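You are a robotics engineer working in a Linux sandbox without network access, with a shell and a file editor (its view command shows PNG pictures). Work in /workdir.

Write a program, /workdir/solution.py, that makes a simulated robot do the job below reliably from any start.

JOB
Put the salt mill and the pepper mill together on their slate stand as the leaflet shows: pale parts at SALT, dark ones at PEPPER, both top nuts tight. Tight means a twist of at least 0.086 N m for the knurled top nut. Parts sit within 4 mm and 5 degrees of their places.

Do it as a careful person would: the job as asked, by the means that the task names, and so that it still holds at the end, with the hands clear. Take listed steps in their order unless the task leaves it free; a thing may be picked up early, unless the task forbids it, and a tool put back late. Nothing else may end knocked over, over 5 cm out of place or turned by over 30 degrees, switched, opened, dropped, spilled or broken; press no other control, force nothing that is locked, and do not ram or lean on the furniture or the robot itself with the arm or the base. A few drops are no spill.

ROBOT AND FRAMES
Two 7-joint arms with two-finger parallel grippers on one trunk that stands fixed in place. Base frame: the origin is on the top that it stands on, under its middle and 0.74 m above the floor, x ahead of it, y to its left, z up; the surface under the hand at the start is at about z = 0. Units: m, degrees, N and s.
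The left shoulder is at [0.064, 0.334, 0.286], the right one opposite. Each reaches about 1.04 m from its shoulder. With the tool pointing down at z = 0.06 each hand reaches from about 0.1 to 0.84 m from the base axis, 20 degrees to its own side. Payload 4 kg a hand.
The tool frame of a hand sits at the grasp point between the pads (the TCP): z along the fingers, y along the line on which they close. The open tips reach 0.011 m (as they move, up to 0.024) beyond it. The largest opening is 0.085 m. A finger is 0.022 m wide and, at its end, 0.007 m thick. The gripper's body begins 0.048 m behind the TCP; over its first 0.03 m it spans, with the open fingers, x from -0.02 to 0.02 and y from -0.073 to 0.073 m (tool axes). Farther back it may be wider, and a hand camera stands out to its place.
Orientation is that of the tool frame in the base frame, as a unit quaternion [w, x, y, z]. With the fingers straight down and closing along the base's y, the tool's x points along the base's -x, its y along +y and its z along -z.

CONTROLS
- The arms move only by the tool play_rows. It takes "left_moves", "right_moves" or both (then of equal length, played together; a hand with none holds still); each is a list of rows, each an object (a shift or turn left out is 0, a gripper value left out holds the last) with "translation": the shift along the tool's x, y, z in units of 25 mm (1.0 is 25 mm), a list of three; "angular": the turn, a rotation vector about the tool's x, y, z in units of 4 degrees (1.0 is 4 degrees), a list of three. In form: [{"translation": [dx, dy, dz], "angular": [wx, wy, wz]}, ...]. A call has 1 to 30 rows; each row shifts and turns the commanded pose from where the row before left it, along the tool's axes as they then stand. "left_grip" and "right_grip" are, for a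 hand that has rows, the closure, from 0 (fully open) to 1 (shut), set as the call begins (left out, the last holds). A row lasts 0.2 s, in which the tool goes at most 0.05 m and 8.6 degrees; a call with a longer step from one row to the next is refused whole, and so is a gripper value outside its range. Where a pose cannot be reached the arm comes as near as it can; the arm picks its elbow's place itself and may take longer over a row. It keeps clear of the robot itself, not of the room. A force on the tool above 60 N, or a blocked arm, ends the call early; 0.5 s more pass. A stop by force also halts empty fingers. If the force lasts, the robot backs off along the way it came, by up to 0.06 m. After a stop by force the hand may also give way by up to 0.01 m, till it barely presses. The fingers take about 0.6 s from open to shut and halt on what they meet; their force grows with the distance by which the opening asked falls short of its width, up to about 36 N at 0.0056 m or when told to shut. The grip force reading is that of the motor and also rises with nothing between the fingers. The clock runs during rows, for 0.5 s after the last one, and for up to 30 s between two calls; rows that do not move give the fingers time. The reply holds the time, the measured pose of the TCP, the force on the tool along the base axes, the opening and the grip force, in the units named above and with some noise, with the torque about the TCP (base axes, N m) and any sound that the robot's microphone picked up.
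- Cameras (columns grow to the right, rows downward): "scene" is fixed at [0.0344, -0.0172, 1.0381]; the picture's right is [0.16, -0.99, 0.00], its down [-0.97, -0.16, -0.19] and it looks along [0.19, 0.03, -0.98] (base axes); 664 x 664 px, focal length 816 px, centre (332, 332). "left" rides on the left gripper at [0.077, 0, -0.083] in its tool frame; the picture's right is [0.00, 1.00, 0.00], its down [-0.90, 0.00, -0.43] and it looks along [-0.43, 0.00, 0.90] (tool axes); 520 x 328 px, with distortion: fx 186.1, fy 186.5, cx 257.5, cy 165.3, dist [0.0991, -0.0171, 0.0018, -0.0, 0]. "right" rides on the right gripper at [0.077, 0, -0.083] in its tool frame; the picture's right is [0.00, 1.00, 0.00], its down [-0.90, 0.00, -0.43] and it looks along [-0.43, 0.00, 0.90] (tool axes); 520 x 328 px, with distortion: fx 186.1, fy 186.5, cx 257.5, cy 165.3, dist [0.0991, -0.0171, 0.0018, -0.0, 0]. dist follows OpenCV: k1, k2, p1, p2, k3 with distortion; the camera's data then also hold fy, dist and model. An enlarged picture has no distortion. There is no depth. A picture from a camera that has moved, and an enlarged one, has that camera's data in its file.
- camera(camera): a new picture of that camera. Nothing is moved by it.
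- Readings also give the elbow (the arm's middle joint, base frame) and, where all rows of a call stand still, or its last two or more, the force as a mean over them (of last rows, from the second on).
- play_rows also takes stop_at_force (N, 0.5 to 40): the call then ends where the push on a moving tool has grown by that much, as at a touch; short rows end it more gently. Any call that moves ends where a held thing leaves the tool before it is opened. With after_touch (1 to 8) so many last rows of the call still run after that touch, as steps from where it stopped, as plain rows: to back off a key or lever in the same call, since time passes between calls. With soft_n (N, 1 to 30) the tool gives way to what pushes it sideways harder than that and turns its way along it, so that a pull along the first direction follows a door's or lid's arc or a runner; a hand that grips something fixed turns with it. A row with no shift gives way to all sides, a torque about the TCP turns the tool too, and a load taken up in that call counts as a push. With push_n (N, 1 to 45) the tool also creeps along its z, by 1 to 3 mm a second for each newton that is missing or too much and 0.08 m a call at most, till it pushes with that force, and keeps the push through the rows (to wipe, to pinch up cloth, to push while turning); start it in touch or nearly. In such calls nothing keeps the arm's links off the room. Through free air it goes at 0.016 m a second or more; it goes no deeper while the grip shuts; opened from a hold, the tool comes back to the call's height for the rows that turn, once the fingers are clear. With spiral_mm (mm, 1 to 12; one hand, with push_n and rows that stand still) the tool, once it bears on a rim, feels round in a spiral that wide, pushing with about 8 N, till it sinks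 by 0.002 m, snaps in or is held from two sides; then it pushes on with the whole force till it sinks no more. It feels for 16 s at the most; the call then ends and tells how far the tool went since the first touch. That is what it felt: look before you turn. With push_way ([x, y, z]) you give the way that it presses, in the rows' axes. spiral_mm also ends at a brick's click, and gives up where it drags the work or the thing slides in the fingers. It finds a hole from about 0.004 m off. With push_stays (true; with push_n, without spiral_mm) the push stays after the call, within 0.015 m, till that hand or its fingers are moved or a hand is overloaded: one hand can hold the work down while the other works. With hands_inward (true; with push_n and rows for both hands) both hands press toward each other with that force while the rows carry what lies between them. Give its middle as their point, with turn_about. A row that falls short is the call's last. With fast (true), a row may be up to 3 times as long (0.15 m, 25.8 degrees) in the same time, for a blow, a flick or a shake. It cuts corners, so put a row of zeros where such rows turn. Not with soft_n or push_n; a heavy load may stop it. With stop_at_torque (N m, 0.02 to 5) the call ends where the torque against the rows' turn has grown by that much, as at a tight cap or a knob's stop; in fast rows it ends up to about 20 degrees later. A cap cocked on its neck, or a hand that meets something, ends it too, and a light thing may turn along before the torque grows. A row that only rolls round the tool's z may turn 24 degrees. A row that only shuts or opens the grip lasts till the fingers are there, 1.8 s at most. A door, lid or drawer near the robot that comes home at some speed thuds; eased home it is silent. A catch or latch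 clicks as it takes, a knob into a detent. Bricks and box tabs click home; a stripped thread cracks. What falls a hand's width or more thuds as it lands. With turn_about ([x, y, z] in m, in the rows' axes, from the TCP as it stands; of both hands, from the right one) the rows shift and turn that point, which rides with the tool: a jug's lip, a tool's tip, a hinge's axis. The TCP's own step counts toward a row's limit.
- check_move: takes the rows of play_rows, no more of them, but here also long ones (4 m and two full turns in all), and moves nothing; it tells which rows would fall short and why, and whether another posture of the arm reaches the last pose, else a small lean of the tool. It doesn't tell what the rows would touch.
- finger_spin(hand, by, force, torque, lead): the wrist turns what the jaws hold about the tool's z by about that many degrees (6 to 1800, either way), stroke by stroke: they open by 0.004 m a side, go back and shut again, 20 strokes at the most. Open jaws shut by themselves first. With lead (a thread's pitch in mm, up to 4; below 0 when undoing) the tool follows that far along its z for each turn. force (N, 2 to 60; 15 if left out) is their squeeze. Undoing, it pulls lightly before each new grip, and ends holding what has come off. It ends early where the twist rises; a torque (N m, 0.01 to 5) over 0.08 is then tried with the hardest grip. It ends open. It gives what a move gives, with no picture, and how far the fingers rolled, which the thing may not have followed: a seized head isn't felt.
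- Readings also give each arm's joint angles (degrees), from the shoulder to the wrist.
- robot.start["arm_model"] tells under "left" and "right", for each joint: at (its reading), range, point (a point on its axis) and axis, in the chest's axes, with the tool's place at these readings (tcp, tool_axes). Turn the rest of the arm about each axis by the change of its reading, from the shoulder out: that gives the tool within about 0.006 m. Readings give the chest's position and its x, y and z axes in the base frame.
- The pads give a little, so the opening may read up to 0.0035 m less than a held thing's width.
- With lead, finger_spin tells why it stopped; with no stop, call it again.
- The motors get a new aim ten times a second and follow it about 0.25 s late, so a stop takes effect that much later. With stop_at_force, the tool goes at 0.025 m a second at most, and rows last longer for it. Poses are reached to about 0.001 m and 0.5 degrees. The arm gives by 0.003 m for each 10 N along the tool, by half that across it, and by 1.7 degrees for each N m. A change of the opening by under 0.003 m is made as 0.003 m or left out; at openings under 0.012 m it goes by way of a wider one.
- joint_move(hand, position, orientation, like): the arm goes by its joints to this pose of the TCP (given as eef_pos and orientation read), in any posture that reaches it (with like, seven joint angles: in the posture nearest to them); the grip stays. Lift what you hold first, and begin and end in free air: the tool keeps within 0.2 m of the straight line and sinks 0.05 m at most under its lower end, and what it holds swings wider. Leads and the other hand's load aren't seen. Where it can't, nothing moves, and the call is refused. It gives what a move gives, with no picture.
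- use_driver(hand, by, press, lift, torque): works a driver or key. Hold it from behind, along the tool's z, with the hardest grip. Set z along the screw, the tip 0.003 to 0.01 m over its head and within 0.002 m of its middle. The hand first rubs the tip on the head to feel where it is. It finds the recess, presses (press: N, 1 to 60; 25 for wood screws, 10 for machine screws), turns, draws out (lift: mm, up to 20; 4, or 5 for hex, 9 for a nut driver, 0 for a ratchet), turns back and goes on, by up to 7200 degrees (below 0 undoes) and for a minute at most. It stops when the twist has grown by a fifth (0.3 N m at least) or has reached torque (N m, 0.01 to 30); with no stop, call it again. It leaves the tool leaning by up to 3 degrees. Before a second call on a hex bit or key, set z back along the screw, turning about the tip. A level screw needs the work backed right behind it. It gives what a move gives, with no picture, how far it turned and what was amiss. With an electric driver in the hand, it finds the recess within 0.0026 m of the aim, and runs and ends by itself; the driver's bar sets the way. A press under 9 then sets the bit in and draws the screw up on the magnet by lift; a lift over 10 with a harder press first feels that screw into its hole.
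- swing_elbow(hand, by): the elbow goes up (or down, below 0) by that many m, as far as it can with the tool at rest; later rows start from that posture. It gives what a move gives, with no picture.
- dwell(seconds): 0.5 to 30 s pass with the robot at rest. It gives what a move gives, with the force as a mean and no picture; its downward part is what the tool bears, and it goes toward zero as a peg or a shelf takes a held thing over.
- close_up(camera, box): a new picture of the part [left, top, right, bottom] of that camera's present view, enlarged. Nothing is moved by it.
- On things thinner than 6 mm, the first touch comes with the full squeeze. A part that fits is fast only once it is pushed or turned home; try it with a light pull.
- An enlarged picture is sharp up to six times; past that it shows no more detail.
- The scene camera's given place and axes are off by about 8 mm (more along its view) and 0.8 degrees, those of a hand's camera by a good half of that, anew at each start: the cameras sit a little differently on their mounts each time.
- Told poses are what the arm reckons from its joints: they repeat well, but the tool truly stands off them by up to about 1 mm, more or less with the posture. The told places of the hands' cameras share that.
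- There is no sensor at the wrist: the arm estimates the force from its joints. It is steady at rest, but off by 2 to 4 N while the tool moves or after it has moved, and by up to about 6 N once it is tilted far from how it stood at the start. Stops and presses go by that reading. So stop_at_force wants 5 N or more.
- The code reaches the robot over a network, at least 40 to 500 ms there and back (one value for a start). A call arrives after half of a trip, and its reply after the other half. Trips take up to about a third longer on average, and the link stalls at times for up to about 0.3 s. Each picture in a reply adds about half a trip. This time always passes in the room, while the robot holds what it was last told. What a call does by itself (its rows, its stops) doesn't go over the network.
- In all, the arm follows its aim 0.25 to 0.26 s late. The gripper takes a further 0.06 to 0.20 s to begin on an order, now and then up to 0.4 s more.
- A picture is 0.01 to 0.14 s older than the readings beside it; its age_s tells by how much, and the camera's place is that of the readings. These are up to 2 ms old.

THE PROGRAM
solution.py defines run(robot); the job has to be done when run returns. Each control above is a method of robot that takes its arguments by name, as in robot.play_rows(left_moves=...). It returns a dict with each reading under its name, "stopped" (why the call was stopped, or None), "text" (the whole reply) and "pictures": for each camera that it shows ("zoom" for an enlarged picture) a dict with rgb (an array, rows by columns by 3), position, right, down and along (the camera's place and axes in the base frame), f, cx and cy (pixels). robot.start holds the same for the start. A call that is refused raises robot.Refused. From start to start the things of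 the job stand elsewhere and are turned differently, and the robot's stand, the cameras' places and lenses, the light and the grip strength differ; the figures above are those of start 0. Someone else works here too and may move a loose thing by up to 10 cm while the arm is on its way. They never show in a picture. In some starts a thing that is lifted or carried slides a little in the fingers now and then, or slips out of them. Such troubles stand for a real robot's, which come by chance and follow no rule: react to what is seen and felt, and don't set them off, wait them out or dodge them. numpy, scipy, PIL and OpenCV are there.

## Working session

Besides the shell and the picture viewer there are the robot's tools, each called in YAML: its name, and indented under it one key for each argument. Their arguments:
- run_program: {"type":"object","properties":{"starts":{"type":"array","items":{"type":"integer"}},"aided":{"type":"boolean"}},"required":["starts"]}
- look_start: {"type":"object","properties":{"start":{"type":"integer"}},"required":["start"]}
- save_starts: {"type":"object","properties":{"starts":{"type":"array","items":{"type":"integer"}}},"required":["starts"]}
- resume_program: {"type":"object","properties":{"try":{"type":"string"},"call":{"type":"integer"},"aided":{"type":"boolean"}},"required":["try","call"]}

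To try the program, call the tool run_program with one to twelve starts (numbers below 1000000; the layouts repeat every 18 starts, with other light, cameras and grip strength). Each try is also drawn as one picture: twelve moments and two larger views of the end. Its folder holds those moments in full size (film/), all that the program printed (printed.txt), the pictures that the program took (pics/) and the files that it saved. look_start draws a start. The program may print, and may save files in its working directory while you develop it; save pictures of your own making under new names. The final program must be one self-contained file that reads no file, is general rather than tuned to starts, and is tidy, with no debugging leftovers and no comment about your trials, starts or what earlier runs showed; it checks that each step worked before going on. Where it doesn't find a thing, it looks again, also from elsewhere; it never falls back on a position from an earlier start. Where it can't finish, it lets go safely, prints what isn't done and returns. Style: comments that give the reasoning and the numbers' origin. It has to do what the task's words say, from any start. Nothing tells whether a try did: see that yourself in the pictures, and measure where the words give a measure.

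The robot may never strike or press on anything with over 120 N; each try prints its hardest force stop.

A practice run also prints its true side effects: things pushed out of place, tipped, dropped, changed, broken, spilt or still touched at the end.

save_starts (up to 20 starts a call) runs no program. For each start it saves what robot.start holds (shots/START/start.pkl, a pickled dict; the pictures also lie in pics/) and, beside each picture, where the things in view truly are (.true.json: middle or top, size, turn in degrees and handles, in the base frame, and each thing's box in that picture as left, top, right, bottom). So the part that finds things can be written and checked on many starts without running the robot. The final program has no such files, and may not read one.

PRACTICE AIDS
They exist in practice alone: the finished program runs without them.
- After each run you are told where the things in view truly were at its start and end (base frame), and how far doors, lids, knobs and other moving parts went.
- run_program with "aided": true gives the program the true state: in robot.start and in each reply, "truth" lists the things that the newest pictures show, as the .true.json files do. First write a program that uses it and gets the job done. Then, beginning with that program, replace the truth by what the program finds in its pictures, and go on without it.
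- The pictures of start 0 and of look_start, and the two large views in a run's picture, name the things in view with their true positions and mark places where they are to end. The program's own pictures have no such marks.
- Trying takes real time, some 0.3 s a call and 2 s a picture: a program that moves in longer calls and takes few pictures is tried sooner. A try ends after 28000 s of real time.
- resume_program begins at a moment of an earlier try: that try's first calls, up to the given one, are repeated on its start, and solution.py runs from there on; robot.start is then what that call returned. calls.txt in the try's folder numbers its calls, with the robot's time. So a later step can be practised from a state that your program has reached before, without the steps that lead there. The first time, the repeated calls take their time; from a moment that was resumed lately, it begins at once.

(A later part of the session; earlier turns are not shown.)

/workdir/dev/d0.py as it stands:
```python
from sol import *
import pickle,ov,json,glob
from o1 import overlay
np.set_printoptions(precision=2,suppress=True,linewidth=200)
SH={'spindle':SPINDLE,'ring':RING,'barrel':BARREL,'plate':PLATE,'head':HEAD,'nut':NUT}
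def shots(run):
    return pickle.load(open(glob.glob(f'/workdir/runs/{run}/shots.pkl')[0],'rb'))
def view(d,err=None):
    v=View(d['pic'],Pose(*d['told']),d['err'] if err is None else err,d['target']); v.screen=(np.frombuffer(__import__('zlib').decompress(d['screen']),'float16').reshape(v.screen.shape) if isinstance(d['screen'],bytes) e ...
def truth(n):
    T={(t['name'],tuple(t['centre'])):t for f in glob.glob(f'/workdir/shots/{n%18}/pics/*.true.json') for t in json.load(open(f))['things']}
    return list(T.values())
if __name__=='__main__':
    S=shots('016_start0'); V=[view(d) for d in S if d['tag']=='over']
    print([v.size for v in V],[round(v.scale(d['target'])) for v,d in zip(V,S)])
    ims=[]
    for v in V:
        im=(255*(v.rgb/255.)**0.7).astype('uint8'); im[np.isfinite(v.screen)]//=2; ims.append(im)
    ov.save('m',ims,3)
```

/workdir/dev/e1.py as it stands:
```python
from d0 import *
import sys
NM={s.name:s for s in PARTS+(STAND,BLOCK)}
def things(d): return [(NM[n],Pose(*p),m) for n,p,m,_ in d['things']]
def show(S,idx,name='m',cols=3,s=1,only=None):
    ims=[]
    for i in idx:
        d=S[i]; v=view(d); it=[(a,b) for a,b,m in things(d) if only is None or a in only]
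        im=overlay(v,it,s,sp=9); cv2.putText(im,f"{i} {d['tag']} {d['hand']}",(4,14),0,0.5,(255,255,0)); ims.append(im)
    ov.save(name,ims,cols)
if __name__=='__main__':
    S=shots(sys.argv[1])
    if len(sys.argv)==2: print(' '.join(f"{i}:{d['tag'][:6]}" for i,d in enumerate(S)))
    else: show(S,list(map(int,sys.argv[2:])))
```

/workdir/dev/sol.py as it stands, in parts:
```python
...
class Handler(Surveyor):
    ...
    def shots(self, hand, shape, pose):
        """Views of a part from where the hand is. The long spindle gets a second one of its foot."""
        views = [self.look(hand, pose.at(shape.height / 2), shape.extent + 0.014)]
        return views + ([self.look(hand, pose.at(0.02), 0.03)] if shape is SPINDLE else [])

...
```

run_program:
  starts: [0,2,3,4,5,6,7,8,9,14,15,16]

```text
start 0: the program ran to its end; ended at 1003 s after 428 calls; force stops 0; side effects: none; picture: runs/018_start0/film.png
truly, at the start (base frame, m): mill spindle middle [0.464, -0.028, 0.046], turned 83.0 degrees; salt grinding ring middle [0.315, -0.239, 0.007], turned -28.0 degrees; salt mill barrel middle [0.235, 0.261, 0.046], turned -121.0 degrees; drive plate middle [0.263, 0.164, 0.006], turned 172.0 degrees; salt mill head middle [0.406, -0.207, 0.02], turned -28.0 degrees; mill spindle middle [0.051, 0.109, 0.069], turned 74.0 degrees; pepper grinding ring middle [0.097, 0.003, 0.007], turned -3.0 degrees; pepper mill barrel middle [0.202, -0.241, 0.046], turned 94.0 degrees; drive plate middle [0.324, -0.161, 0.006], turned 89.0 degrees; pepper mill head middle [0.375, 0.216, 0.02], turned -66.0 degrees; knurled top nut middle [0.277, -0.012, 0.009], turned 66.0 degrees; knurled top nut middle [0.156, -0.179, 0.009], turned 15.0 degrees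; leaflet middle [0.571, 0.041, 0.133], turned -87.0 degrees; spindle block middle [0.369, -0.008, 0.009], turned -99.0 degrees; slate mill stand middle [0.198, -0.04, 0.018], turned -90.0 degrees
truly, at the end (base frame, m): mill spindle middle [0.464, -0.028, 0.046], turned 83.0 degrees; salt grinding ring middle [0.315, -0.239, 0.007], turned -28.0 degrees; salt mill barrel middle [0.235, 0.261, 0.046], turned -121.0 degrees; drive plate middle [0.263, 0.164, 0.006], turned 172.0 degrees; salt mill head middle [0.406, -0.207, 0.02], turned -28.0 degrees; mill spindle middle [0.206, 0.015, 0.098], turned 2.0 degrees; pepper grinding ring middle [0.097, 0.003, 0.007], turned -3.0 degrees; pepper mill barrel middle [0.202, -0.241, 0.046], turned 94.0 degrees; drive plate middle [0.324, -0.161, 0.006], turned 89.0 degrees; pepper mill head middle [0.375, 0.216, 0.02], turned -66.0 degrees; knurled top nut middle [0.277, -0.012, 0.009], turned 66.0 degrees; knurled top nut middle [0.156, -0.179, 0.009], turned 15.0 degrees; star face plate middle [0.298, -0.497, 0.01], turned -54.0 degrees
pepper mill, spindle: the spindle cannot be reached; looking again
pepper mill, spindle: the spindle cannot be reached; looking again
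pepper mill, spindle: the spindle cannot be reached; looking again
pepper mill, spindle: the spindle cannot be reached; looking again
pepper mill, spindle: the spindle cannot be reached; looking again
pepper mill, spindle: the spindle cannot be reached; looking again
Stopped: stopped (left hand): the arm was blocked (forearm on something outside); the commanded pose is now the measured one.
undone ['spindle of the pepper mill', 'grinding ring of the salt mill', 'grinding ring of the pepper mill', 'barrel of the salt mill', 'barrel of the pepper mill', 'drive plate of the salt mill', 'drive plate of the pepper mill', 'head of the salt mill', 'head of the pepper mill', 'top nut of the salt mill', 'top nut of the pepper mill'] clock 1003.3 cpu 146.345982138

start 2: the program ran to its end; ended at 1508 s after 508 calls; force stops 0; side effects: none; picture: runs/018_start2/film.png
truly, at the start (base frame, m): mill spindle middle [0.329, -0.228, 0.069], turned 8.0 degrees; salt grinding ring middle [0.045, -0.212, 0.007], turned 99.0 degrees; salt mill barrel middle [0.252, 0.095, 0.046], turned 106.0 degrees; drive plate middle [0.154, 0.001, 0.006], turned 54.0 degrees; salt mill head middle [0.244, -0.334, 0.02], turned 71.0 degrees; mill spindle middle [0.449, -0.111, 0.069], turned 166.0 degrees; pepper grinding ring middle [0.194, 0.221, 0.007], turned -117.0 degrees; pepper mill barrel middle [0.443, -0.246, 0.046], turned -15.0 degrees; drive plate middle [0.146, -0.163, 0.006], turned -119.0 degrees; pepper mill head middle [0.383, 0.201, 0.02], turned 64.0 degrees; knurled top nut middle [0.393, 0.113, 0.009], turned 54.0 degrees; knurled top nut middle [0.221, -0.238, 0.009], turned 68.0 degrees; leaflet middle [0.608, -0.099, 0.133], turned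 -86.0 degrees; spindle block middle [0.373, -0.09, 0.009], turned -90.0 degrees; slate mill stand middle [0.248, -0.09, 0.018], turned -90.0 degrees
truly, at the end (base frame, m): salt mill barrel middle [0.255, -0.035, 0.072], turned 101.0 degrees; salt mill head middle [0.256, -0.035, 0.138], turned 156.0 degrees; mill spindle middle [0.256, -0.035, 0.098], turned 177.0 degrees; pepper mill barrel middle [0.256, -0.145, 0.072], turned -17.0 degrees; pepper mill head middle [0.256, -0.145, 0.138], turned 41.0 degrees; knurled top nut middle [0.256, -0.035, 0.166], turned 21.0 degrees; knurled top nut middle [0.256, -0.145, 0.166], turned 40.0 degrees; star face plate middle [0.348, -0.548, 0.01], turned -54.0 degrees
undone [] clock 1507.7 cpu 113.601863215

start 3: the program did not end by itself; ended at 169 s after 84 calls; force stops 0; side effects: none; picture: runs/018_start3/film.png
truly, at the start (base frame, m): mill spindle middle [0.451, -0.121, 0.069], turned 25.0 degrees; salt grinding ring middle [0.116, 0.0, 0.007], turned -150.0 degrees; salt mill barrel middle [0.403, 0.269, 0.046], turned -106.0 degrees; drive plate middle [0.267, 0.189, 0.006], turned -168.0 degrees; salt mill head middle [0.305, -0.242, 0.02], turned 89.0 degrees; mill spindle middle [0.103, -0.174, 0.069], turned 76.0 degrees; pepper grinding ring middle [0.172, 0.201, 0.007], turned -26.0 degrees; pepper mill barrel middle [0.337, -0.163, 0.046], turned -81.0 degrees; drive plate middle [0.247, -0.166, 0.006], turned 60.0 degrees; pepper mill head middle [0.196, 0.322, 0.02], turned -163.0 degrees; knurled top nut middle [0.415, 0.17, 0.009], turned 105.0 degrees; knurled top nut middle [0.362, -0.091, 0.009], turned 74.0 degrees; spindle block middle [0.373, 0.01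, 0.009], turned -90.0 degrees; leaflet middle [0.597, 0.069, 0.133], turned -87.0 degrees; slate mill stand middle [0.248, 0.01, 0.018], turned -90.0 degrees
truly, at the end (base frame, m): mill spindle middle [0.451, -0.121, 0.069], turned 25.0 degrees; salt grinding ring middle [0.116, 0.0, 0.007], turned -150.0 degrees; salt mill barrel middle [0.403, 0.269, 0.046], turned -106.0 degrees; drive plate middle [0.267, 0.189, 0.006], turned -168.0 degrees; salt mill head middle [0.305, -0.242, 0.02], turned 89.0 degrees; mill spindle middle [0.103, -0.174, 0.069], turned 76.0 degrees; pepper grinding ring middle [0.172, 0.201, 0.007], turned -26.0 degrees; pepper mill barrel middle [0.337, -0.163, 0.046], turned -81.0 degrees; drive plate middle [0.247, -0.166, 0.006], turned 60.0 degrees; pepper mill head middle [0.196, 0.322, 0.02], turned -163.0 degrees; knurled top nut middle [0.415, 0.17, 0.009], turned 105.0 degrees; knurled top nut middle [0.362, -0.091, 0.009], turned 74.0 degrees; slate mill stand middle [0.248, 0.01, 0.018], turned -90.0 degrees; spindle block middle [0.373, 0.01, 0.009], turned -90.0 degrees; star face plate middle [0.348, -0.447, 0.01], turned -54.0 degrees

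start 4: the program did not end by itself; ended at 177 s after 81 calls; force stops 0; side effects: none; picture: runs/018_start4/film.png
truly, at the start (base frame, m): mill spindle middle [0.175, 0.321, 0.069], turned 168.0 degrees; salt grinding ring middle [0.164, -0.206, 0.007], turned -122.0 degrees; salt mill barrel middle [0.353, 0.322, 0.046], turned -135.0 degrees; drive plate middle [0.28, 0.175, 0.006], turned -112.0 degrees; salt mill head middle [0.455, 0.0, 0.02], turned 25.0 degrees; mill spindle middle [0.348, -0.108, 0.069], turned -27.0 degrees; pepper grinding ring middle [0.132, 0.114, 0.007], turned 154.0 degrees; pepper mill barrel middle [0.085, -0.189, 0.046], turned 20.0 degrees; drive plate middle [0.095, 0.012, 0.006], turned 92.0 degrees; pepper mill head middle [0.429, 0.172, 0.02], turned -23.0 degrees; knurled top nut middle [0.222, 0.148, 0.009], turned 73.0 degrees; knurled top nut middle [0.142, -0.012, 0.009], turned -14.0 degrees; spindle block middle [0.373, 0.01, 0.009], turned -90.0 degrees; slate mill stand middle [0.248, 0.01, 0.018], turned -90.0 degrees; leaflet middle [0.618, 0.022, 0.133], turned -87.0 degrees
truly, at the end (base frame, m): mill spindle middle [0.175, 0.321, 0.069], turned 168.0 degrees; salt grinding ring middle [0.164, -0.206, 0.007], turned -122.0 degrees; salt mill barrel middle [0.353, 0.322, 0.046], turned -135.0 degrees; drive plate middle [0.28, 0.175, 0.006], turned -112.0 degrees; salt mill head middle [0.455, 0.0, 0.02], turned 25.0 degrees; mill spindle middle [0.348, -0.108, 0.069], turned -27.0 degrees; pepper grinding ring middle [0.132, 0.114, 0.007], turned 154.0 degrees; pepper mill barrel middle [0.085, -0.189, 0.046], turned 20.0 degrees; drive plate middle [0.095, 0.012, 0.006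], turned 92.0 degrees; pepper mill head middle [0.429, 0.172, 0.02], turned -23.0 degrees; knurled top nut middle [0.222, 0.148, 0.009], turned 73.0 degrees; knurled top nut middle [0.142, -0.012, 0.009], turned -14.0 degrees; slate mill stand middle [0.248, 0.01, 0.018], turned -90.0 degrees; spindle block middle [0.373, 0.01, 0.009], turned -90.0 degrees; leaflet middle [0.618, 0.022, 0.133], turned -87.0 degrees; star face plate middle [0.348, -0.448, 0.01], turned -54.0 degrees

start 5: the program ran to its end; ended at 469 s after 206 calls; force stops 0; side effects: none; picture: runs/018_start5/film.png
truly, at the start (base frame, m): mill spindle middle [0.237, 0.104, 0.069], turned -66.0 degrees; salt grinding ring middle [0.293, -0.156, 0.007], turned -72.0 degrees; salt mill barrel middle [0.386, -0.172, 0.046], turned -136.0 degrees; drive plate middle [0.107, -0.009, 0.006], turned -119.0 degrees; salt mill head middle [0.185, -0.197, 0.02], turned -10.0 degrees; mill spindle middle [0.398, 0.11, 0.069], turned -92.0 degrees; pepper grinding ring middle [0.129, 0.201, 0.007], turned -103.0 degrees; pepper mill barrel middle [0.061, -0.195, 0.046], turned 117.0 degrees; drive plate middle [0.076, -0.091, 0.006], turned 32.0 degrees; pepper mill head middle [0.217, 0.205, 0.02], turned 37.0 degrees; knurled top nut middle [0.406, 0.015, 0.009], turned -134.0 degrees; knurled top nut middle [0.275, -0.239, 0.009], turned 13.0 degrees; leaflet middle [0.569, -0.065, 0.133], turned -89.0 degrees; spindle block middle [0.323, -0.04, 0.009], turned -90.0 degrees; slate mill stand middle [0.198, -0.04, 0.018], turned -90.0 degrees
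truly, at the end (base frame, m): mill spindle middle [0.33, 0.14, 0.069], turned -76.0 degrees; salt grinding ring middle [0.293, -0.156, 0.007], turned -72.0 degrees; salt mill barrel middle [0.386, -0.172, 0.046], turned -136.0 degrees; drive plate middle [0.107, -0.009, 0.006], turned -119.0 degrees; salt mill head middle [0.185, -0.197, 0.02], turned -10.0 degrees; mill spindle middle [0.205, 0.015, 0.098], turned -90.0 degrees; pepper grinding ring middle [0.129, 0.201, 0.007], turned -103.0 degrees; pepper mill barrel middle [0.061, -0.195, 0.046], turned 117.0 degrees; drive plate middle [0.076, -0.091, 0.006], turned 32.0 degrees; pepper mill head middle [0.217, 0.205, 0.02], turned 37.0 degrees; knurled top nut middle [0.406, 0.015, 0.009], turned -134.0 degrees; knurled top nut middle [0.275, -0.239, 0.009], turned 13.0 degrees
pepper mill, spindle: play_rows was refused: row 1 steps farther than a row can; nothing moved; looking again
Stopped: play_rows was refused: row 1 steps farther than a row can; nothing moved.
undone ['spindle of the pepper mill', 'grinding ring of the salt mill', 'grinding ring of the pepper mill', 'barrel of the salt mill', 'barrel of the pepper mill', 'drive plate of the salt mill', 'drive plate of the pepper mill', 'head of the salt mill', 'head of the pepper mill', 'top nut of the salt mill', 'top nut of the pepper mill'] clock 459.9 cpu 94.534027115

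start 6: the program did not end by itself; ended at 143 s after 77 calls; force stops 0; side effects: none; picture: runs/018_start6/film.png
truly, at the start (base frame, m): mill spindle middle [0.42, 0.14, 0.069], turned 24.0 degrees; salt grinding ring middle [0.042, -0.163, 0.007], turned -36.0 degrees; salt mill barrel middle [0.228, 0.299, 0.046], turned -116.0 degrees; drive plate middle [0.466, 0.008, 0.006], turned -3.0 degrees; salt mill head middle [0.12, -0.102, 0.02], turned 9.0 degrees; mill spindle middle [0.071, 0.087, 0.069], turned 116.0 degrees; pepper grinding ring middle [0.108, 0.019, 0.007], turned -67.0 degrees; pepper mill barrel middle [0.411, -0.199, 0.046], turned -74.0 degrees; drive plate middle [0.224, -0.198, 0.006], turned 68.0 degrees; pepper mill head middle [0.398, 0.269, 0.02], turned -40.0 degrees; knurled top nut middle [0.328, 0.299, 0.009], turned 33.0 degrees; knurled top nut middle [0.32, -0.123, 0.009], turned -7.0 degrees; leaflet middle [0.618, 0.008, 0.133], turned -87.0 degrees; spindle block middle [0.373, 0.01, 0.009], turned -90.0 degrees; slate mill stand middle [0.248, 0.01, 0.018], turned -90.0 degrees
truly, at the end (base frame, m): mill spindle middle [0.42, 0.14, 0.069], turned 24.0 degrees; salt grinding ring middle [0.042, -0.163, 0.007], turned -36.0 degrees; salt mill barrel middle [0.228, 0.299, 0.046], turned -116.0 degrees; drive plate middle [0.466, 0.008, 0.006], turned -3.0 degrees; salt mill head middle [0.12, -0.102, 0.02], turned 9.0 degrees; mill spindle middle [0.071, 0.087, 0.069], turned 116.0 degrees; pepper grinding ring middle [0.108, 0.019, 0.007], turned -67.0 degrees; pepper mill barrel middle [0.411, -0.199, 0.046], turned -74.0 degrees; drive plate middle [0.224, -0.198, 0.006], turned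 68.0 degrees; pepper mill head middle [0.398, 0.269, 0.02], turned -40.0 degrees; knurled top nut middle [0.328, 0.299, 0.009], turned 33.0 degrees; knurled top nut middle [0.32, -0.123, 0.009], turned -7.0 degrees; slate mill stand middle [0.248, 0.01, 0.018], turned -90.0 degrees; spindle block middle [0.373, 0.01, 0.009], turned -90.0 degrees; star face plate middle [0.348, -0.448, 0.01], turned -54.0 degrees

start 7: the program ran to its end; ended at 2643 s after 1151 calls; force stops 1, the hardest at 60 N; side effects: none; picture: runs/018_start7/film.png
truly, at the start (base frame, m): mill spindle middle [0.203, -0.218, 0.069], turned 10.0 degrees; salt grinding ring middle [0.344, -0.156, 0.007], turned 31.0 degrees; salt mill barrel middle [0.258, 0.114, 0.046], turned -151.0 degrees; drive plate middle [0.434, 0.283, 0.006], turned -108.0 degrees; salt mill head middle [0.309, -0.25, 0.02], turned 81.0 degrees; mill spindle middle [0.114, -0.227, 0.069], turned 66.0 degrees; pepper grinding ring middle [0.353, 0.139, 0.007], turned -109.0 degrees; pepper mill barrel middle [0.436, -0.178, 0.046], turned 74.0 degrees; drive plate middle [0.129, -0.06, 0.006], turned 0.0 degrees; pepper mill head middle [0.193, 0.214, 0.02], turned -143.0 degrees; knurled top nut middle [0.36, 0.085, 0.009], turned 25.0 degrees; knurled top nut middle [0.41, -0.24, 0.009], turned 177.0 degrees; spindle block middle [0.373, -0.04, 0.009], turned -90.0 degrees; slate mill stand middle [0.248, -0.04, 0.018], turned -90.0 degrees; leaflet middle [0.615, 0.005, 0.133], turned -87.0 degrees
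truly, at the end (base frame, m): mill spindle middle [0.218, -0.242, 0.01], turned -4.0 degrees; salt grinding ring middle [0.344, -0.156, 0.007], turned 31.0 degrees; salt mill barrel middle [0.258, 0.114, 0.046], turned -151.0 degrees; drive plate middle [0.434, 0.283, 0.006], turned -108.0 degrees; salt mill head middle [0.309, -0.25, 0.02], turned 81.0 degrees; mill spindle middle [0.256, 0.015, 0.098], turned 91.0 degrees; pepper grinding ring middle [0.353, 0.139, 0.007], turned -109.0 degrees; pepper mill barrel middle [0.436, -0.178, 0.046], turned 74.0 degrees; drive plate middle [0.129, -0.06, 0.006], turned 0.0 degrees; pepper mill head middle [0.193, 0.214, 0.02], turned -143.0 degrees; knurled top nut middle [0.36, 0.085, 0.009], turned 25.0 degrees; knurled top nut middle [0.41, -0.24, 0.009], turned 177.0 degrees; star face plate middle [0.348, -0.498, 0.01], turned -54.0 degrees
salt mill, spindle: stopped in row 13 (right hand): the held thing left the tool; the commanded pose is now the measured one; looking again
pepper mill, spindle: no spindle was found; looking again
pepper mill, spindle: no spindle was found; looking again
pepper mill, spindle: no spindle was found; looking again
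pepper mill, spindle: no spindle was found; looking again
pepper mill, spindle: no spindle was found; looking again
pepper mill, spindle: no spindle was found; looking again
pepper mill, spindle: no spindle was found; looking again
pepper mill, spindle: no spindle was found; looking again
pepper mill, spindle: the spindle cannot be reached; looking again
pepper mill, spindle: no spindle was found; looking again
pepper mill, spindle: no spindle was found; looking again
pepper mill, spindle: no spindle was found; looking again
Stopped: the spindle could not be fitted.
undone ['spindle of the pepper mill', 'grinding ring of the salt mill', 'grinding ring of the pepper mill', 'barrel of the salt mill', 'barrel of the pepper mill', 'drive plate of the salt mill', 'drive plate of the pepper mill', 'head of the salt mill', 'head of the pepper mill', 'top nut of the salt mill', 'top nut of the pepper mill'] clock 2642.5 cpu 521.426745301

start 8: the program did not end by itself; ended at 160 s after 76 calls; force stops 0; side effects: none; picture: runs/018_start8/film.png
truly, at the start (base frame, m): mill spindle middle [0.443, -0.223, 0.069], turned -119.0 degrees; salt grinding ring middle [0.253, -0.138, 0.007], turned 88.0 degrees; salt mill barrel middle [0.46, -0.084, 0.046], turned 117.0 degrees; drive plate middle [0.25, 0.248, 0.006], turned -7.0 degrees; salt mill head middle [0.305, -0.228, 0.02], turned -92.0 degrees; mill spindle middle [0.119, 0.161, 0.069], turned -1.0 degrees; pepper grinding ring middle [0.087, -0.049, 0.007], turned -145.0 degrees; pepper mill barrel middle [0.108, 0.038, 0.046], turned -77.0 degrees; drive plate middle [0.322, -0.154, 0.006], turned -77.0 degrees; pepper mill head middle [0.457, 0.276, 0.02], turned -52.0 degrees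; knurled top nut middle [0.334, 0.142, 0.009], turned -169.0 degrees; knurled top nut middle [0.142, -0.099, 0.009], turned 147.0 degrees; leaflet middle [0.612, 0.001, 0.133], turned -90.0 degrees; spindle block middle [0.373, 0.01, 0.009], turned -90.0 degrees; slate mill stand middle [0.248, 0.01, 0.018], turned -90.0 degrees
truly, at the end (base frame, m): mill spindle middle [0.443, -0.223, 0.069], turned -119.0 degrees; salt grinding ring middle [0.253, -0.138, 0.007], turned 88.0 degrees; salt mill barrel middle [0.46, -0.084, 0.046], turned 117.0 degrees; drive plate middle [0.25, 0.248, 0.006], turned -7.0 degrees; salt mill head middle [0.305, -0.228, 0.02], turned -92.0 degrees; mill spindle middle [0.119, 0.161, 0.069], turned -1.0 degrees; pepper grinding ring middle [0.087, -0.049, 0.007], turned -145.0 degrees; pepper mill barrel middle [0.108, 0.038, 0.046], turned -77.0 degrees; drive plate middle [0.322, -0.154, 0.006], turned -77.0 degrees; pepper mill head middle [0.457, 0.276, 0.02], turned -52.0 degrees; knurled top nut middle [0.334, 0.142, 0.009], turned -169.0 degrees; knurled top nut middle [0.142, -0.099, 0.009], turned 147.0 degrees; slate mill stand middle [0.248, 0.01, 0.018], turned -90.0 degrees; spindle block middle [0.373, 0.01, 0.009], turned -90.0 degrees; star face plate middle [0.348, -0.448, 0.01], turned -54.0 degrees

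start 9: the program ran to its end; ended at 1706 s after 534 calls; force stops 0; side effects: none; picture: runs/018_start9/film.png
truly, at the start (base frame, m): mill spindle middle [0.467, -0.094, 0.069], turned 99.0 degrees; salt grinding ring middle [0.111, -0.098, 0.007], turned -134.0 degrees; salt mill barrel middle [0.351, 0.075, 0.046], turned 176.0 degrees; drive plate middle [0.157, 0.09, 0.006], turned 129.0 degrees; salt mill head middle [0.275, -0.246, 0.02], turned -37.0 degrees; mill spindle middle [0.363, -0.152, 0.069], turned 95.0 degrees; pepper grinding ring middle [0.275, 0.222, 0.007], turned 178.0 degrees; pepper mill barrel middle [0.422, -0.262, 0.046], turned -172.0 degrees; drive plate middle [0.084, -0.186, 0.006], turned 170.0 degrees; pepper mill head middle [0.354, 0.283, 0.02], turned 155.0 degrees; knurled top nut middle [0.392, 0.154, 0.009], turned -179.0 degrees; knurled top nut middle [0.421, -0.152, 0.009], turned 115.0 degrees; spindle block middle [0.373, -0.04, 0.009], turned -90.0 degrees; leaflet middle [0.603, -0.018, 0.133], turned -89.0 degrees; slate mill stand middle [0.248, -0.04, 0.018], turned -90.0 degrees
truly, at the end (base frame, m): mill spindle middle [0.256, 0.015, 0.098], turned 176.0 degrees; salt mill barrel middle [0.257, 0.015, 0.072], turned 172.0 degrees; salt mill head middle [0.257, 0.015, 0.138], turned 48.0 degrees; pepper grinding ring middle [0.257, -0.095, 0.046], turned 114.0 degrees; pepper mill barrel middle [0.257, -0.095, 0.072], turned -175.0 degrees; pepper mill head middle [0.256, -0.094, 0.138], turned 45.0 degrees; knurled top nut middle [0.256, 0.015, 0.166], turned 56.0 degrees; knurled top nut middle [0.256, -0.095, 0.166], turned 78.0 degrees; star face plate middle [0.348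, -0.498, 0.01], turned -54.0 degrees
undone [] clock 1705.3 cpu 110.665517663

start 14: the program ran to its end; ended at 1552 s after 713 calls; force stops 2, the hardest at 60 N; side effects: none; picture: runs/018_start14/film.png
truly, at the start (base frame, m): mill spindle middle [0.52, -0.108, 0.045], turned -89.0 degrees; salt grinding ring middle [0.358, -0.223, 0.007], turned -79.0 degrees; salt mill barrel middle [0.411, 0.154, 0.046], turned -83.0 degrees; drive plate middle [0.217, 0.197, 0.006], turned -82.0 degrees; salt mill head middle [0.247, -0.19, 0.02], turned -117.0 degrees; mill spindle middle [0.34, -0.105, 0.069], turned -56.0 degrees; pepper grinding ring middle [0.086, 0.052, 0.007], turned -61.0 degrees; pepper mill barrel middle [0.474, 0.059, 0.046], turned -57.0 degrees; drive plate middle [0.439, -0.154, 0.006], turned 149.0 degrees; pepper mill head middle [0.135, 0.175, 0.02], turned -81.0 degrees; knurled top nut middle [0.292, 0.172, 0.009], turned 97.0 degrees; knurled top nut middle [0.434, -0.013, 0.009], turned 68.0 degrees; spindle block middle [0.373, 0.01, 0.009], turned -90.0 degrees; slate mill stand middle [0.248, 0.01, 0.018], turned -90.0 degrees; leaflet middle [0.627, 0.01, 0.133], turned -90.0 degrees
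truly, at the end (base frame, m): mill spindle middle [0.52, -0.108, 0.045], turned -89.0 degrees; salt grinding ring middle [0.358, -0.223, 0.007], turned -79.0 degrees; salt mill barrel middle [0.411, 0.154, 0.046], turned -83.0 degrees; drive plate middle [0.217, 0.197, 0.006], turned -82.0 degrees; salt mill head middle [0.247, -0.19, 0.02], turned -117.0 degrees; mill spindle middle [0.257, 0.066, 0.098], turned -90.0 degrees; pepper grinding ring middle [0.086, 0.052, 0.007], turned -61.0 degrees; pepper mill barrel middle [0.474, 0.059, 0.046], turned -57.0 degrees; drive plate middle [0.439, -0.154, 0.006], turned 149.0 degrees; pepper mill head middle [0.135, 0.175, 0.02], turned -81.0 degrees; knurled top nut middle [0.292, 0.172, 0.009], turned 97.0 degrees; knurled top nut middle [0.434, -0.013, 0.009], turned 68.0 degrees; star face plate middle [0.348, -0.447, 0.01], turned -54.0 degrees
salt mill, spindle: the spindle cannot be reached; looking again
salt mill, spindle: the spindle cannot be reached; looking again
pepper mill, spindle: the spindle cannot be reached; looking again
pepper mill, spindle: the spindle cannot be reached; looking again
pepper mill, spindle: the spindle cannot be reached; looking again
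pepper mill, spindle: the spindle cannot be reached; looking again
pepper mill, spindle: the spindle cannot be reached; looking again
pepper mill, spindle: the spindle cannot be reached; looking again
pepper mill, spindle: the spindle cannot be reached; looking again
pepper mill, spindle: the spindle cannot be reached; looking again
pepper mill, spindle: the spindle cannot be reached; looking again
pepper mill, spindle: the spindle cannot be reached; looking again
pepper mill, spindle: the spindle cannot be reached; looking again
pepper mill, spindle: the spindle cannot be reached; looking again
Stopped: the spindle could not be fitted.
undone ['spindle of the pepper mill', 'grinding ring of the salt mill', 'grinding ring of the pepper mill', 'barrel of the salt mill', 'barrel of the pepper mill', 'drive plate of the salt mill', 'drive plate of the pepper mill', 'head of the salt mill', 'head of the pepper mill', 'top nut of the salt mill', 'top nut of the pepper mill'] clock 1551.7 cpu 185.020150949

start 15: the program ran to its end; ended at 2682 s after 998 calls; force stops 1, the hardest at 63 N; side effects: none; picture: runs/018_start15/film.png
truly, at the start (base frame, m): mill spindle middle [0.319, 0.059, 0.069], turned 165.0 degrees; salt grinding ring middle [0.147, -0.196, 0.007], turned -2.0 degrees; salt mill barrel middle [0.42, -0.226, 0.046], turned 50.0 degrees; drive plate middle [0.054, 0.085, 0.006], turned 16.0 degrees; salt mill head middle [0.32, -0.29, 0.02], turned 78.0 degrees; mill spindle middle [0.451, 0.058, 0.069], turned -13.0 degrees; pepper grinding ring middle [0.459, -0.122, 0.007], turned -34.0 degrees; pepper mill barrel middle [0.237, -0.277, 0.046], turned -166.0 degrees; drive plate middle [0.084, -0.096, 0.006],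 turned 1.0 degrees; pepper mill head middle [0.192, 0.223, 0.02], turned -164.0 degrees; knurled top nut middle [0.07, -0.04, 0.009], turned 121.0 degrees; knurled top nut middle [0.456, -0.321, 0.009], turned 177.0 degrees; leaflet middle [0.619, -0.111, 0.133], turned -93.0 degrees; spindle block middle [0.373, -0.09, 0.009], turned -90.0 degrees; slate mill stand middle [0.248, -0.09, 0.018], turned -90.0 degrees
truly, at the end (base frame, m): mill spindle middle [0.256, -0.149, 0.098], turned 180.0 degrees; salt mill barrel middle [0.258, 0.032, 0.046], turned -16.0 degrees; salt mill head middle [0.259, 0.095, 0.028], turned -46.0 degrees; mill spindle middle [0.259, 0.057, 0.038], turned -2.0 degrees; pepper grinding ring middle [0.255, -0.149, 0.047], turned -49.0 degrees; pepper mill barrel middle [0.256, -0.149, 0.072], turned -166.0 degrees; pepper mill head middle [0.256, -0.15, 0.138], turned -133.0 degrees; knurled top nut middle [0.07, -0.04, 0.009], turned 121.0 degrees; knurled top nut middle [0.261, 0.122, 0.02], turned -174.0 degrees; star face plate middle [0.348, -0.547, 0.01], turned -54.0 degrees
salt mill, spindle: a spindle nearby has been moved; looking again
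salt mill, top nut: the top nut is no longer where it was; looking again
salt mill, top nut: the top nut is no longer where it was; looking again
salt mill, top nut: stopped in row 8 (right hand): the force on the tool passed its limit at 63 N (the readings are from after the stop); the commanded pose is now the measured one; looking again
salt mill, top nut: the top nut cannot be reached; looking again
salt mill, top nut: the top nut is no longer where it was; looking again
salt mill, top nut: the top nut is no longer where it was; looking again
salt mill, top nut: the top nut cannot be reached; looking again
salt mill, top nut: the top nut cannot be reached; looking again
salt mill, top nut: the top nut is no longer where it was; looking again
salt mill, top nut: the top nut is no longer where it was; looking again
Stopped: the top nut could not be fitted.
undone ['top nut of the salt mill', 'top nut of the pepper mill'] clock 2681.8 cpu 180.58207417

start 16: the program ran to its end; ended at 1552 s after 513 calls; force stops 0; side effects: none; picture: runs/018_start16/film.png
truly, at the start (base frame, m): mill spindle middle [0.213, 0.249, 0.069], turned 86.0 degrees; salt grinding ring middle [0.14, 0.083, 0.007], turned 73.0 degrees; salt mill barrel middle [0.383, 0.355, 0.046], turned 164.0 degrees; salt mill head middle [0.259, -0.074, 0.02], turned -164.0 degrees; mill spindle middle [0.364, 0.0, 0.069], turned 13.0 degrees; pepper grinding ring middle [-0.001, 0.237, 0.007], turned 114.0 degrees; pepper mill barrel middle [0.356, -0.083, 0.046], turned 77.0 degrees; drive plate middle [0.138, -0.041, 0.006], turned 150.0 degrees; pepper mill head middle [0.211, 0.366, 0.02], turned -89.0 degrees; knurled top nut middle [0.3, 0.344, 0.009], turned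 117.0 degrees; knurled top nut middle [0.417, -0.146, 0.009], turned -84.0 degrees; leaflet middle [0.575, 0.093, 0.133], turned -91.0 degrees; spindle block middle [0.373, 0.11, 0.009], turned -90.0 degrees; slate mill stand middle [0.248, 0.11, 0.018], turned -90.0 degrees
truly, at the end (base frame, m): mill spindle middle [0.256, 0.165, 0.098], turned 86.0 degrees; salt mill barrel middle [0.256, 0.166, 0.072], turned 140.0 degrees; salt mill head middle [0.256, 0.166, 0.138], turned -173.0 degrees; mill spindle middle [0.256, 0.055, 0.098], turned -3.0 degrees; pepper mill barrel middle [0.257, 0.054, 0.072], turned 72.0 degrees; pepper mill head middle [0.257, 0.054, 0.138], turned -166.0 degrees; knurled top nut middle [0.256, 0.165, 0.166], turned 96.0 degrees; knurled top nut middle [0.256, 0.055, 0.166], turned -119.0 degrees; star face plate middle [0.348, -0.348, 0.01], turned -54.0 degrees; leaflet middle [0.627, -0.58, 0.133], turned -90.0 degrees; leaflet middle [0.575, 0.093, 0.133], turned -91.0 degrees
undone [] clock 1552.0 cpu 108.668989915
```

```bash
cd /workdir; dmesg 2>/dev/null | grep -i -E "oom|killed" | tail -5 | cut -c1-200; tail -3 runs/018_start3/printed.txt; ls runs/018_start3; echo; tail -12 runs/018_start5/notes.txt; tail -22 runs/018_start5/calls.txt | tr '\n' ';'; echo; grep -n -v -E "^(still|found|camera)" runs/018_start15/notes.txt | sed -n '/DONE head pepper/,$p' | head -40 | cut -c1-220
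```

```text
calls.txt
film
film.png
notes.txt
pics
printed.txt
solution.py

  home? [-1.14, 0.33, 0.61] 0.0
DONE spindle salt 341.5
pick spindle left 0 None [-0.56, 0.35, 0.17] 0.82 1.0
still head 0.69 0.61
  grip 6.1 5.8 [-0.36, 0.39, -0.32]
  foot 330.0 [0.89, -0.72, 0.86] 0.75 70 0.37
  foot 300.0 [0.11, -1.26, 0.68] 0.81 71 0.37
  foot 180.0 [-0.88, -0.5, 1.05] 0.78 69 0.71
TROUBLE 442.9 play_rows was refused: row 1 steps farther than a row can; nothing moved
survey failed play_rows was refused: row 1 steps farther than a row can; nothing moved
survey failed play_rows was refused: row 1 steps farther than a row can; nothing moved
survey failed play_rows was refused: row 1 steps farther than a row can; nothing moved
174 373.9 s close_up;175 381.9 s joint_move;176 384.2 s joint_move;177 386.8 s joint_move;178 389.2 s joint_move;179 391.5 s joint_move;180 393.7 s joint_move;181 395.8 s joint_move;182 396.1 s close_up;183 423.3 s joint_move;184 425.9 s joint_move;185 428.3 s joint_move;186 430.8 s joint_move;187 436.0 s joint_move;188 442.0 s play_rows;189 442.9 s play_rows;190 448.6 s play_rows;191 451.3 s play_rows;192 453.9 s play_rows;193 455.1 s play_rows;194 456.8 s play_rows;195 459.9 s joint_move;
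127:DONE head pepper 1116.3
128:pick top nut left -20 0 [0.0, 0.0, -0.98] 0.0 0.0
129:TROUBLE 1133.2 the top nut is no longer where it was
135:pick top nut left -20 0 [0.0, 0.0, -0.98] 0.0 0.0
136:TROUBLE 1230.2 the top nut is no longer where it was
142:pick top nut right 0 None [0.76, 0.11, -0.23] 0.92 1.0
143:  grip 20.0 20.0 [0.17, -0.1, 0.35]
144:  held [-0.05, -0.01, -0.0] [0.02, -0.35] 0.89 [-0.65, -0.03, 0.99] [0.11, 1.53] 0.88
145:  tip [0.18, 0.15, -0.0] 0.87 [0.49, -0.33, 116.81]
146:  down [0.0, 0.0] 0.1 [0.4, 1.6, 3.5] False
147:  spin None 870.0 [0.46, -1.34, -2.7] 3.6
148:  spin None 900.0 [-1.04, -1.24, -5.2] 1.1
149:  spin the twist at the wrist rose to the torque asked for 445.0 [0.66, -0.04, -5.4] 0.9
150:  spin the twist at the wrist rose to the torque asked for 53.0 [-0.24, -0.24, -5.4] 0.9
151:  spin the twist at the wrist rose to the torque asked for 52.0 [-0.64, -0.74, -5.4] 0.9
152:  spin the twist at the wrist rose to the torque asked for 52.0 [0.36, 0.06, -5.6] 0.7
153:  spin the twist at the wrist rose to the torque asked for 53.0 [0.36, 0.26, -5.8] 0.5
154:inspect top nut [0.17, 0.06, -0.71] 0.88 []
155:pick top nut right 0 None [0.18, -0.1, 0.0] 0.87 1.0
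156:  grip 19.2 20.0 [-0.11, -0.14, -0.16]
157:  spin the twist at the wrist rose to the torque asked for 30.0 [-0.22, 0.51, -0.6] -1.0
158:  spin the twist at the wrist rose to the torque asked for 53.0 [0.18, 0.31, -0.3] -0.7
159:  spin the twist at the wrist rose to the torque asked for 52.0 [0.38, 0.91, -0.1] -0.5
160:  spin the twist at the wrist rose to the torque asked for 52.0 [-0.32, 0.21, 0.1] -0.3
161:  spin the twist at the wrist rose to the torque asked for 53.0 [-0.72, 0.31, -0.7] -1.1
162:  spin the twist at the wrist rose to the torque asked for 260.0 [0.38, 1.21, -1.0] -1.4
163:  spin the twist at the wrist rose to the torque asked for 53.0 [0.08, 0.21, -0.6] -1.0
164:inspect top nut [-0.31, -0.29, -0.78] 0.85 []
165:pick top nut right -10 0 [-0.04, 0.1, 0.0] 0.86 1.0
166:  grip 20.0 20.0 [0.09, -0.6, -0.01]
167:TROUBLE 1861.2 stopped in row 8 (right hand): the force on the tool passed its limit at 63 N (the readings are from after the stop); the commanded pose is now the measured one
172:likely top nut [400.01, -515.95, 11.38] 52.7 0.66
173:inspect top nut [1.5, 0.44, -0.37] 0.41 [(98, 0.5), (140, 0.5), (67, 0.47), (51, 0.47), (174, 0.46)]
174:TROUBLE 1961.4 the top nut cannot be reached
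180:pick top nut left -20 0 [0.0, 0.0, -0.98] 0.0 0.0
181:TROUBLE 2061.5 the top nut is no longer where it was
187:pick top nut left -20 0 [0.0, 0.0, -0.98] 0.0 0.0
188:TROUBLE 2147.1 the top nut is no longer where it was
194:TROUBLE 2219.9 the top nut cannot be reached
200:TROUBLE 2292.1 the top nut cannot be reached
```

```bash
cd /workdir; for s in 0 7 14; do echo == $s; grep -v -E "^(still|found|camera)" runs/018_start$s/notes.txt | cut -c1-200 | head -48; done; grep -h "survey failed" runs/018_*/notes.txt | cut -c1-200
```

```text
== 0
labels 5.31 4.32
leaflet [473.82, 37.7, 0.0] 2.53 0.67
block [367.88, -8.71, 0.0] 171.42 0.61
likely spindle [463.53, -28.19, 48.01] 57.76 0.53
inspect spindle [-0.37, 2.12, -1.26] 0.66 [(57, 0.66), (58, 0.65), (59, 0.58), (53, 0.51), (66, 0.48)]
pick spindle left 0 None [1.45, 0.93, 0.33] 0.86 1.0
  grip 5.7 5.8 [0.01, 0.05, -0.27]
  foot 320.0 [0.11, 0.6, -0.0] 0.78 73 0.7
  foot 350.0 [0.14, 0.9, 0.36] 0.56 76 0.25
  foot 290.0 [-0.56, 3.53, -0.48] 0.73 73 0.64
  held [-0.21, -0.76, -0.0] [0.29, 0.15] 0.71 [-0.31, -0.76, 0.34] [0.31, 0.27] 0.71
  socket [0.73, -2.23, 0.0] 0.88
  down [0.0, 0.0] 0.6 [1.6, 0.9, 7.2] False
inspect spindle [-0.96, 0.76, 0.03] 0.72 [(0, 0.72), (0, 0.72), (5, 0.53), (16, 0.28), (21, 0.26)]
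  home? [-0.13, -0.34, 0.96] 0.0
DONE spindle salt 381.7
TROUBLE 381.7 the spindle cannot be reached
TROUBLE 463.8 the spindle cannot be reached
TROUBLE 560.6 the spindle cannot be reached
TROUBLE 670.8 the spindle cannot be reached
TROUBLE 745.8 the spindle cannot be reached
TROUBLE 836.6 the spindle cannot be reached
survey failed stopped (left hand): the arm was blocked (forearm on something outside); the commanded pose is now the measured one
survey failed stopped (left hand): the arm was blocked (forearm on something outside); the commanded pose is now the measured one
survey failed stopped (left hand): the arm was blocked (forearm on something outside); the commanded pose is now the measured one
== 7
labels 5.22 4.13
leaflet [518.9, 4.74, 0.0] 2.9 0.73
block [372.96, -40.05, 0.0] 0.06 0.82
pick spindle right -10 None [-1.05, 0.07, -1.11] 0.76 1.0
  grip 6.1 5.8 [-0.03, 0.2, -0.3]
TROUBLE 263.9 stopped in row 13 (right hand): the held thing left the tool; the commanded pose is now the measured one
likely spindle [-9.33, -87.87, 3.78] 94.8 0.55
inspect spindle [-1.65, -4.63, -7.21] 0.27 [(91, 0.29), (90, 0.27), (85, 0.2), (81, 0.17), (60, 0.16)]
likely spindle [108.67, -242.24, 62.62] 14.81 0.38
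inspect spindle [0.14, 1.1, 4.66] 0.37 [(23, 0.35), (20, 0.35), (16, 0.32), (35, 0.27), (28, 0.27)]
likely spindle [520.42, -139.27, 10.84] 94.83 0.37
inspect spindle [3.37, -2.77, 7.33] 0.44 [(90, 0.46), (90, 0.45), (97, 0.41), (83, 0.39), (71, 0.34)]
likely spindle [576.83, -531.76, 43.29] 60.5 0.37
inspect spindle [0.0, 0.0, 0.0] 0.0 []
pick spindle right 20 None [-1.04, -1.15, -1.11] 0.79 1.0
  grip 6.1 5.8 [-0.34, 0.08, 0.03]
  foot 60.0 [1.42, 0.11, 1.86] 0.54 6 0.6
  foot 30.0 [2.75, 1.62, 1.52] 0.69 2 0.51
  held [0.65, 0.19, -0.24] [0.3, 0.27] 0.83 [0.47, 0.13, 0.45] [0.36, 0.2] 0.84
  socket [-0.35, -0.35, 0.0] 0.91
  down [0.0, 0.0] 0.4 [1.0, -3.7, -1.5] True
inspect spindle [-0.21, 0.52, 0.63] 0.76 [(1, 0.76), (1, 0.76), (6, 0.41), (13, 0.34), (20, 0.34)]
  home? [-0.16, 0.33, -0.08] 0.0
DONE spindle salt 508.6
TROUBLE 508.6 no spindle was found
likely spindle [217.85, -252.61, 9.27] 83.91 0.37
inspect spindle [-3.02, -1.46, -0.5] 0.28 [(96, 0.3), (72, 0.25), (74, 0.25), (91, 0.24), (90, 0.2)]
likely spindle [327.93, -179.94, 62.44] 31.55 0.36
inspect spindle [-0.85, 0.13, -2.65] 0.3 [(23, 0.32), (25, 0.3), (28, 0.29), (34, 0.26), (40, 0.24)]
likely spindle [340.23, -92.45, 18.09] 89.98 0.34
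inspect spindle [2.02, 5.16, 2.11] 0.25 [(88, 0.28), (97, 0.21), (58, 0.21), (90, 0.2), (43, 0.16)]
likely spindle [349.97, 106.55, 62.37] 34.86 0.32
inspect spindle [-2.09, 2.21, -3.04] 0.28 [(25, 0.3), (32, 0.29), (36, 0.29), (42, 0.28), (13, 0.22)]
TROUBLE 665.9 no spindle was found
likely spindle [14.98, -78.22, 8.07] 101.18 0.36
inspect spindle [-8.52, 0.88, -9.22] 0.28 [(97, 0.29), (94, 0.19), (87, 0.18), (56, 0.16), (43, 0.15)]
likely spindle [358.11, -178.5, 62.05] 29.7 0.36
inspect spindle [-0.61, -0.16, -0.63] 0.27 [(22, 0.31), (24, 0.3), (28, 0.29), (33, 0.28), (38, 0.22)]
likely spindle [256.35, -96.44, 96.51] 1.52 0.36
inspect spindle [-1.22, 0.99, -1.94] 0.3 [(1, 0.3), (1, 0.28), (10, 0.2), (61, 0.16), (58, 0.16)]
likely spindle [364.61, 158.32, 67.58] 24.73 0.32
inspect spindle [0.11, -0.06, -2.84] 0.3 [(22, 0.33), (23, 0.31), (30, 0.28), (38, 0.24), (42, 0.21)]
TROUBLE 855.4 no spindle was found
likely spindle [114.72, 507.66, 46.13] 58.25 0.43
inspect spindle [1.5, -1.13, 0.38] 0.31 [(54, 0.32), (64, 0.31), (71, 0.31), (52, 0.3), (50, 0.27)]
likely spindle [224.88, -76.02, 87.9] 32.11 0.4
inspect spindle [-0.17, 3.95, 0.39] 0.21 [(86, 0.32), (90, 0.31), (95, 0.3), (85, 0.3), (76, 0.28)]
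likely spindle [323.86, -146.46, 62.67] 24.54 0.33
== 14
labels 5.2 4.17
leaflet [530.66, 10.92, 0.0] -0.24 0.74
block [372.65, 10.35, 0.0] -0.05 0.86
likely spindle [518.6, -107.75, 44.75] 59.79 0.6
inspect spindle [0.61, 0.2, 0.65] 0.69 [(60, 0.69), (60, 0.69), (67, 0.6), (57, 0.57), (72, 0.55)]
TROUBLE 324.0 the spindle cannot be reached
TROUBLE 394.1 the spindle cannot be reached
pick spindle right 0 None [-0.23, -0.31, -0.45] 0.77 1.0
  grip 5.9 5.8 [0.05, -0.29, 0.1]
  foot 50.0 [0.96, 1.12, 0.95] 0.63 35 0.76
  foot 20.0 [-0.23, 0.38, 0.75] 0.69 35 0.51
  held [0.44, 0.17, -0.0] [-0.44, -0.11] 0.7 [0.44, 0.18, -0.01] [-0.46, -0.14] 0.7
  socket [0.07, -0.32, 0.0] 0.91
  down [0.0, 0.0] 0.6 [0.4, -1.3, 4.1] False
inspect spindle [0.49, -0.29, 0.58] 0.69 [(0, 0.69), (0, 0.68), (4, 0.56), (13, 0.31), (37, 0.25)]
  home? [0.5, 0.6, 0.74] 0.0
DONE spindle salt 528.3
TROUBLE 528.3 the spindle cannot be reached
TROUBLE 626.5 the spindle cannot be reached
TROUBLE 692.4 the spindle cannot be reached
TROUBLE 776.1 the spindle cannot be reached
survey failed stopped (left hand): the force on the tool passed its limit at 60 N (the readings are from after the stop); the commanded pose is now the measured one
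TROUBLE 894.2 the spindle cannot be reached
TROUBLE 960.1 the spindle cannot be reached
TROUBLE 1028.3 the spindle cannot be reached
TROUBLE 1112.8 the spindle cannot be reached
TROUBLE 1179.5 the spindle cannot be reached
TROUBLE 1285.1 the spindle cannot be reached
TROUBLE 1351.0 the spindle cannot be reached
TROUBLE 1432.5 the spindle cannot be reached
survey failed stopped (left hand): the force on the tool passed its limit at 60 N (the readings are from after the stop); the commanded pose is now the measured one
survey failed stopped (left hand): the arm was blocked (forearm on something outside); the commanded pose is now the measured one
survey failed stopped (left hand): the arm was blocked (forearm on something outside); the commanded pose is now the measured one
survey failed stopped (left hand): the arm was blocked (forearm on something outside); the commanded pose is now the measured one
survey failed stopped (left hand): the force on the tool passed its limit at 60 N (the readings are from after the stop); the commanded pose is now the measured one
survey failed stopped (left hand): the force on the tool passed its limit at 60 N (the readings are from after the stop); the commanded pose is now the measured one
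survey failed play_rows was refused: row 1 steps farther than a row can; nothing moved
survey failed play_rows was refused: row 1 steps farther than a row can; nothing moved
survey failed play_rows was refused: row 1 steps farther than a row can; nothing moved
survey failed stopped (left hand): the force on the tool passed its limit at 60 N (the readings are from after the stop); the commanded pose is now the measured one
```

```bash
cd /workdir; grep -h "survey failed" runs/018_start7/notes.txt | cut -c1-120; tail -12 runs/018_start0/calls.txt | tr '\n' ';'; ls runs/018_start0/film; cd dev; python3 - <<'E'
from e1 import *
for r in ('018_start0','018_start14','018_start7'):
    S=shots(r)
    for i,d in enumerate(S):
        if d['tag']=='overview' and d['hand']=='left' and (r[-1]=='0' and i>len(S)-16 or r[-1]=='4' and 740<d['clock']<860):
            print(r,i,d['clock'],d['target'],np.array(d['now']['left_eef_pos']),np.array(d['now']['left_elbow']),np.round(d['now']['left_joint angles']))
E
```

```text
survey failed stopped (left hand): the force on the tool passed its limit at 60 N (the readings are from after the stop)
417 964.3 s close_up;418 972.3 s joint_move;419 975.1 s joint_move;420 977.8 s joint_move;421 980.7 s joint_move;422 983.6 s joint_move;423 991.3 s joint_move;424 994.1 s joint_move;425 997.2 s joint_move;426 998.7 s joint_move;427 1001.0 s joint_move;428 1003.3 s joint_move;00_0s.png
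01_33s.png
02_74s.png
03_112s.png
04_160s.png
05_230s.png
06_327s.png
07_456s.png
08_634s.png
09_743s.png
10_874s.png
11_1003s.png
018_start0 94 770.5 [0.05 0.1  0.02] [0.09 0.1  0.31] [-0.15  0.3   0.65] [ -9. -29. -56. 114. -23.  84. -40.]
018_start0 95 773.5 [0.24 0.1  0.02] [0.22 0.1  0.31] [-0.08  0.3   0.68] [-16. -19. -61. 112.  -8.  69. -42.]
018_start0 96 779.0 [0.43 0.1  0.02] [0.46 0.08 0.31] [0.28 0.33 0.65] [  2.  32. -52.  75.  25.  84. -22.]
018_start0 103 849.0 [0.43 0.3  0.02] [0.43 0.34 0.31] [0.13 0.34 0.7 ] [ -4.   9.  -2.  96.   0.  75. -89.]
018_start0 104 854.1 [0.24 0.3  0.02] [0.22 0.34 0.31] [-0.09  0.33  0.68] [  -4.  -21.   -1.  122.   -0.   78. -117.]
018_start0 105 904.3 [0.43 0.3  0.02] [0.43 0.34 0.31] [0.13 0.33 0.7 ] [  1.   9.   3.  96.  -1.  75. -87.]
018_start0 106 909.5 [0.24 0.3  0.02] [0.22 0.33 0.31] [-0.09  0.32  0.68] [  -4.  -21.   -1.  122.   -0.   79. -116.]
018_start0 107 959.0 [0.43 0.3  0.02] [0.43 0.34 0.31] [0.13 0.33 0.7 ] [  1.   9.   3.  96.  -1.  75. -88.]
018_start0 108 963.8 [0.24 0.3  0.02] [0.22 0.33 0.31] [-0.09  0.33  0.68] [  -4.  -21.   -1.  122.   -0.   79. -117.]
018_start14 102 788.4 [0.43 0.3  0.02] [0.43 0.34 0.31] [0.13 0.34 0.7 ] [ -3.   9.  -1.  96.   0.  75. -89.]
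018_start14 103 793.2 [0.24 0.3  0.02] [0.22 0.34 0.31] [-0.09  0.33  0.68] [  -4.  -21.   -1.  122.   -0.   79. -117.]
018_start14 104 838.0 [0.43 0.3  0.02] [0.41 0.34 0.31] [0.16 0.14 0.65] [ 65.  29.  99. 101. -29.  85. -81.]
018_start14 105 841.7 [0.24 0.3  0.02] [0.26 0.29 0.31] [0.04 0.11 0.64] [ 100.   31.  123.  114.  -16.   91. -121.]
018_start14 106 853.1 [0.05 0.3  0.02] [-0.05  0.24  0.29] [0.12 0.37 0.7 ] [141. -10.  -3. 121.   1.  84.   6.]
018_start14 107 858.7 [0.05 0.1  0.02] [-0.05  0.16  0.29] [0.12 0.37 0.7 ] [142.  -9.  -1. 121.  14.  75.  63.]
```

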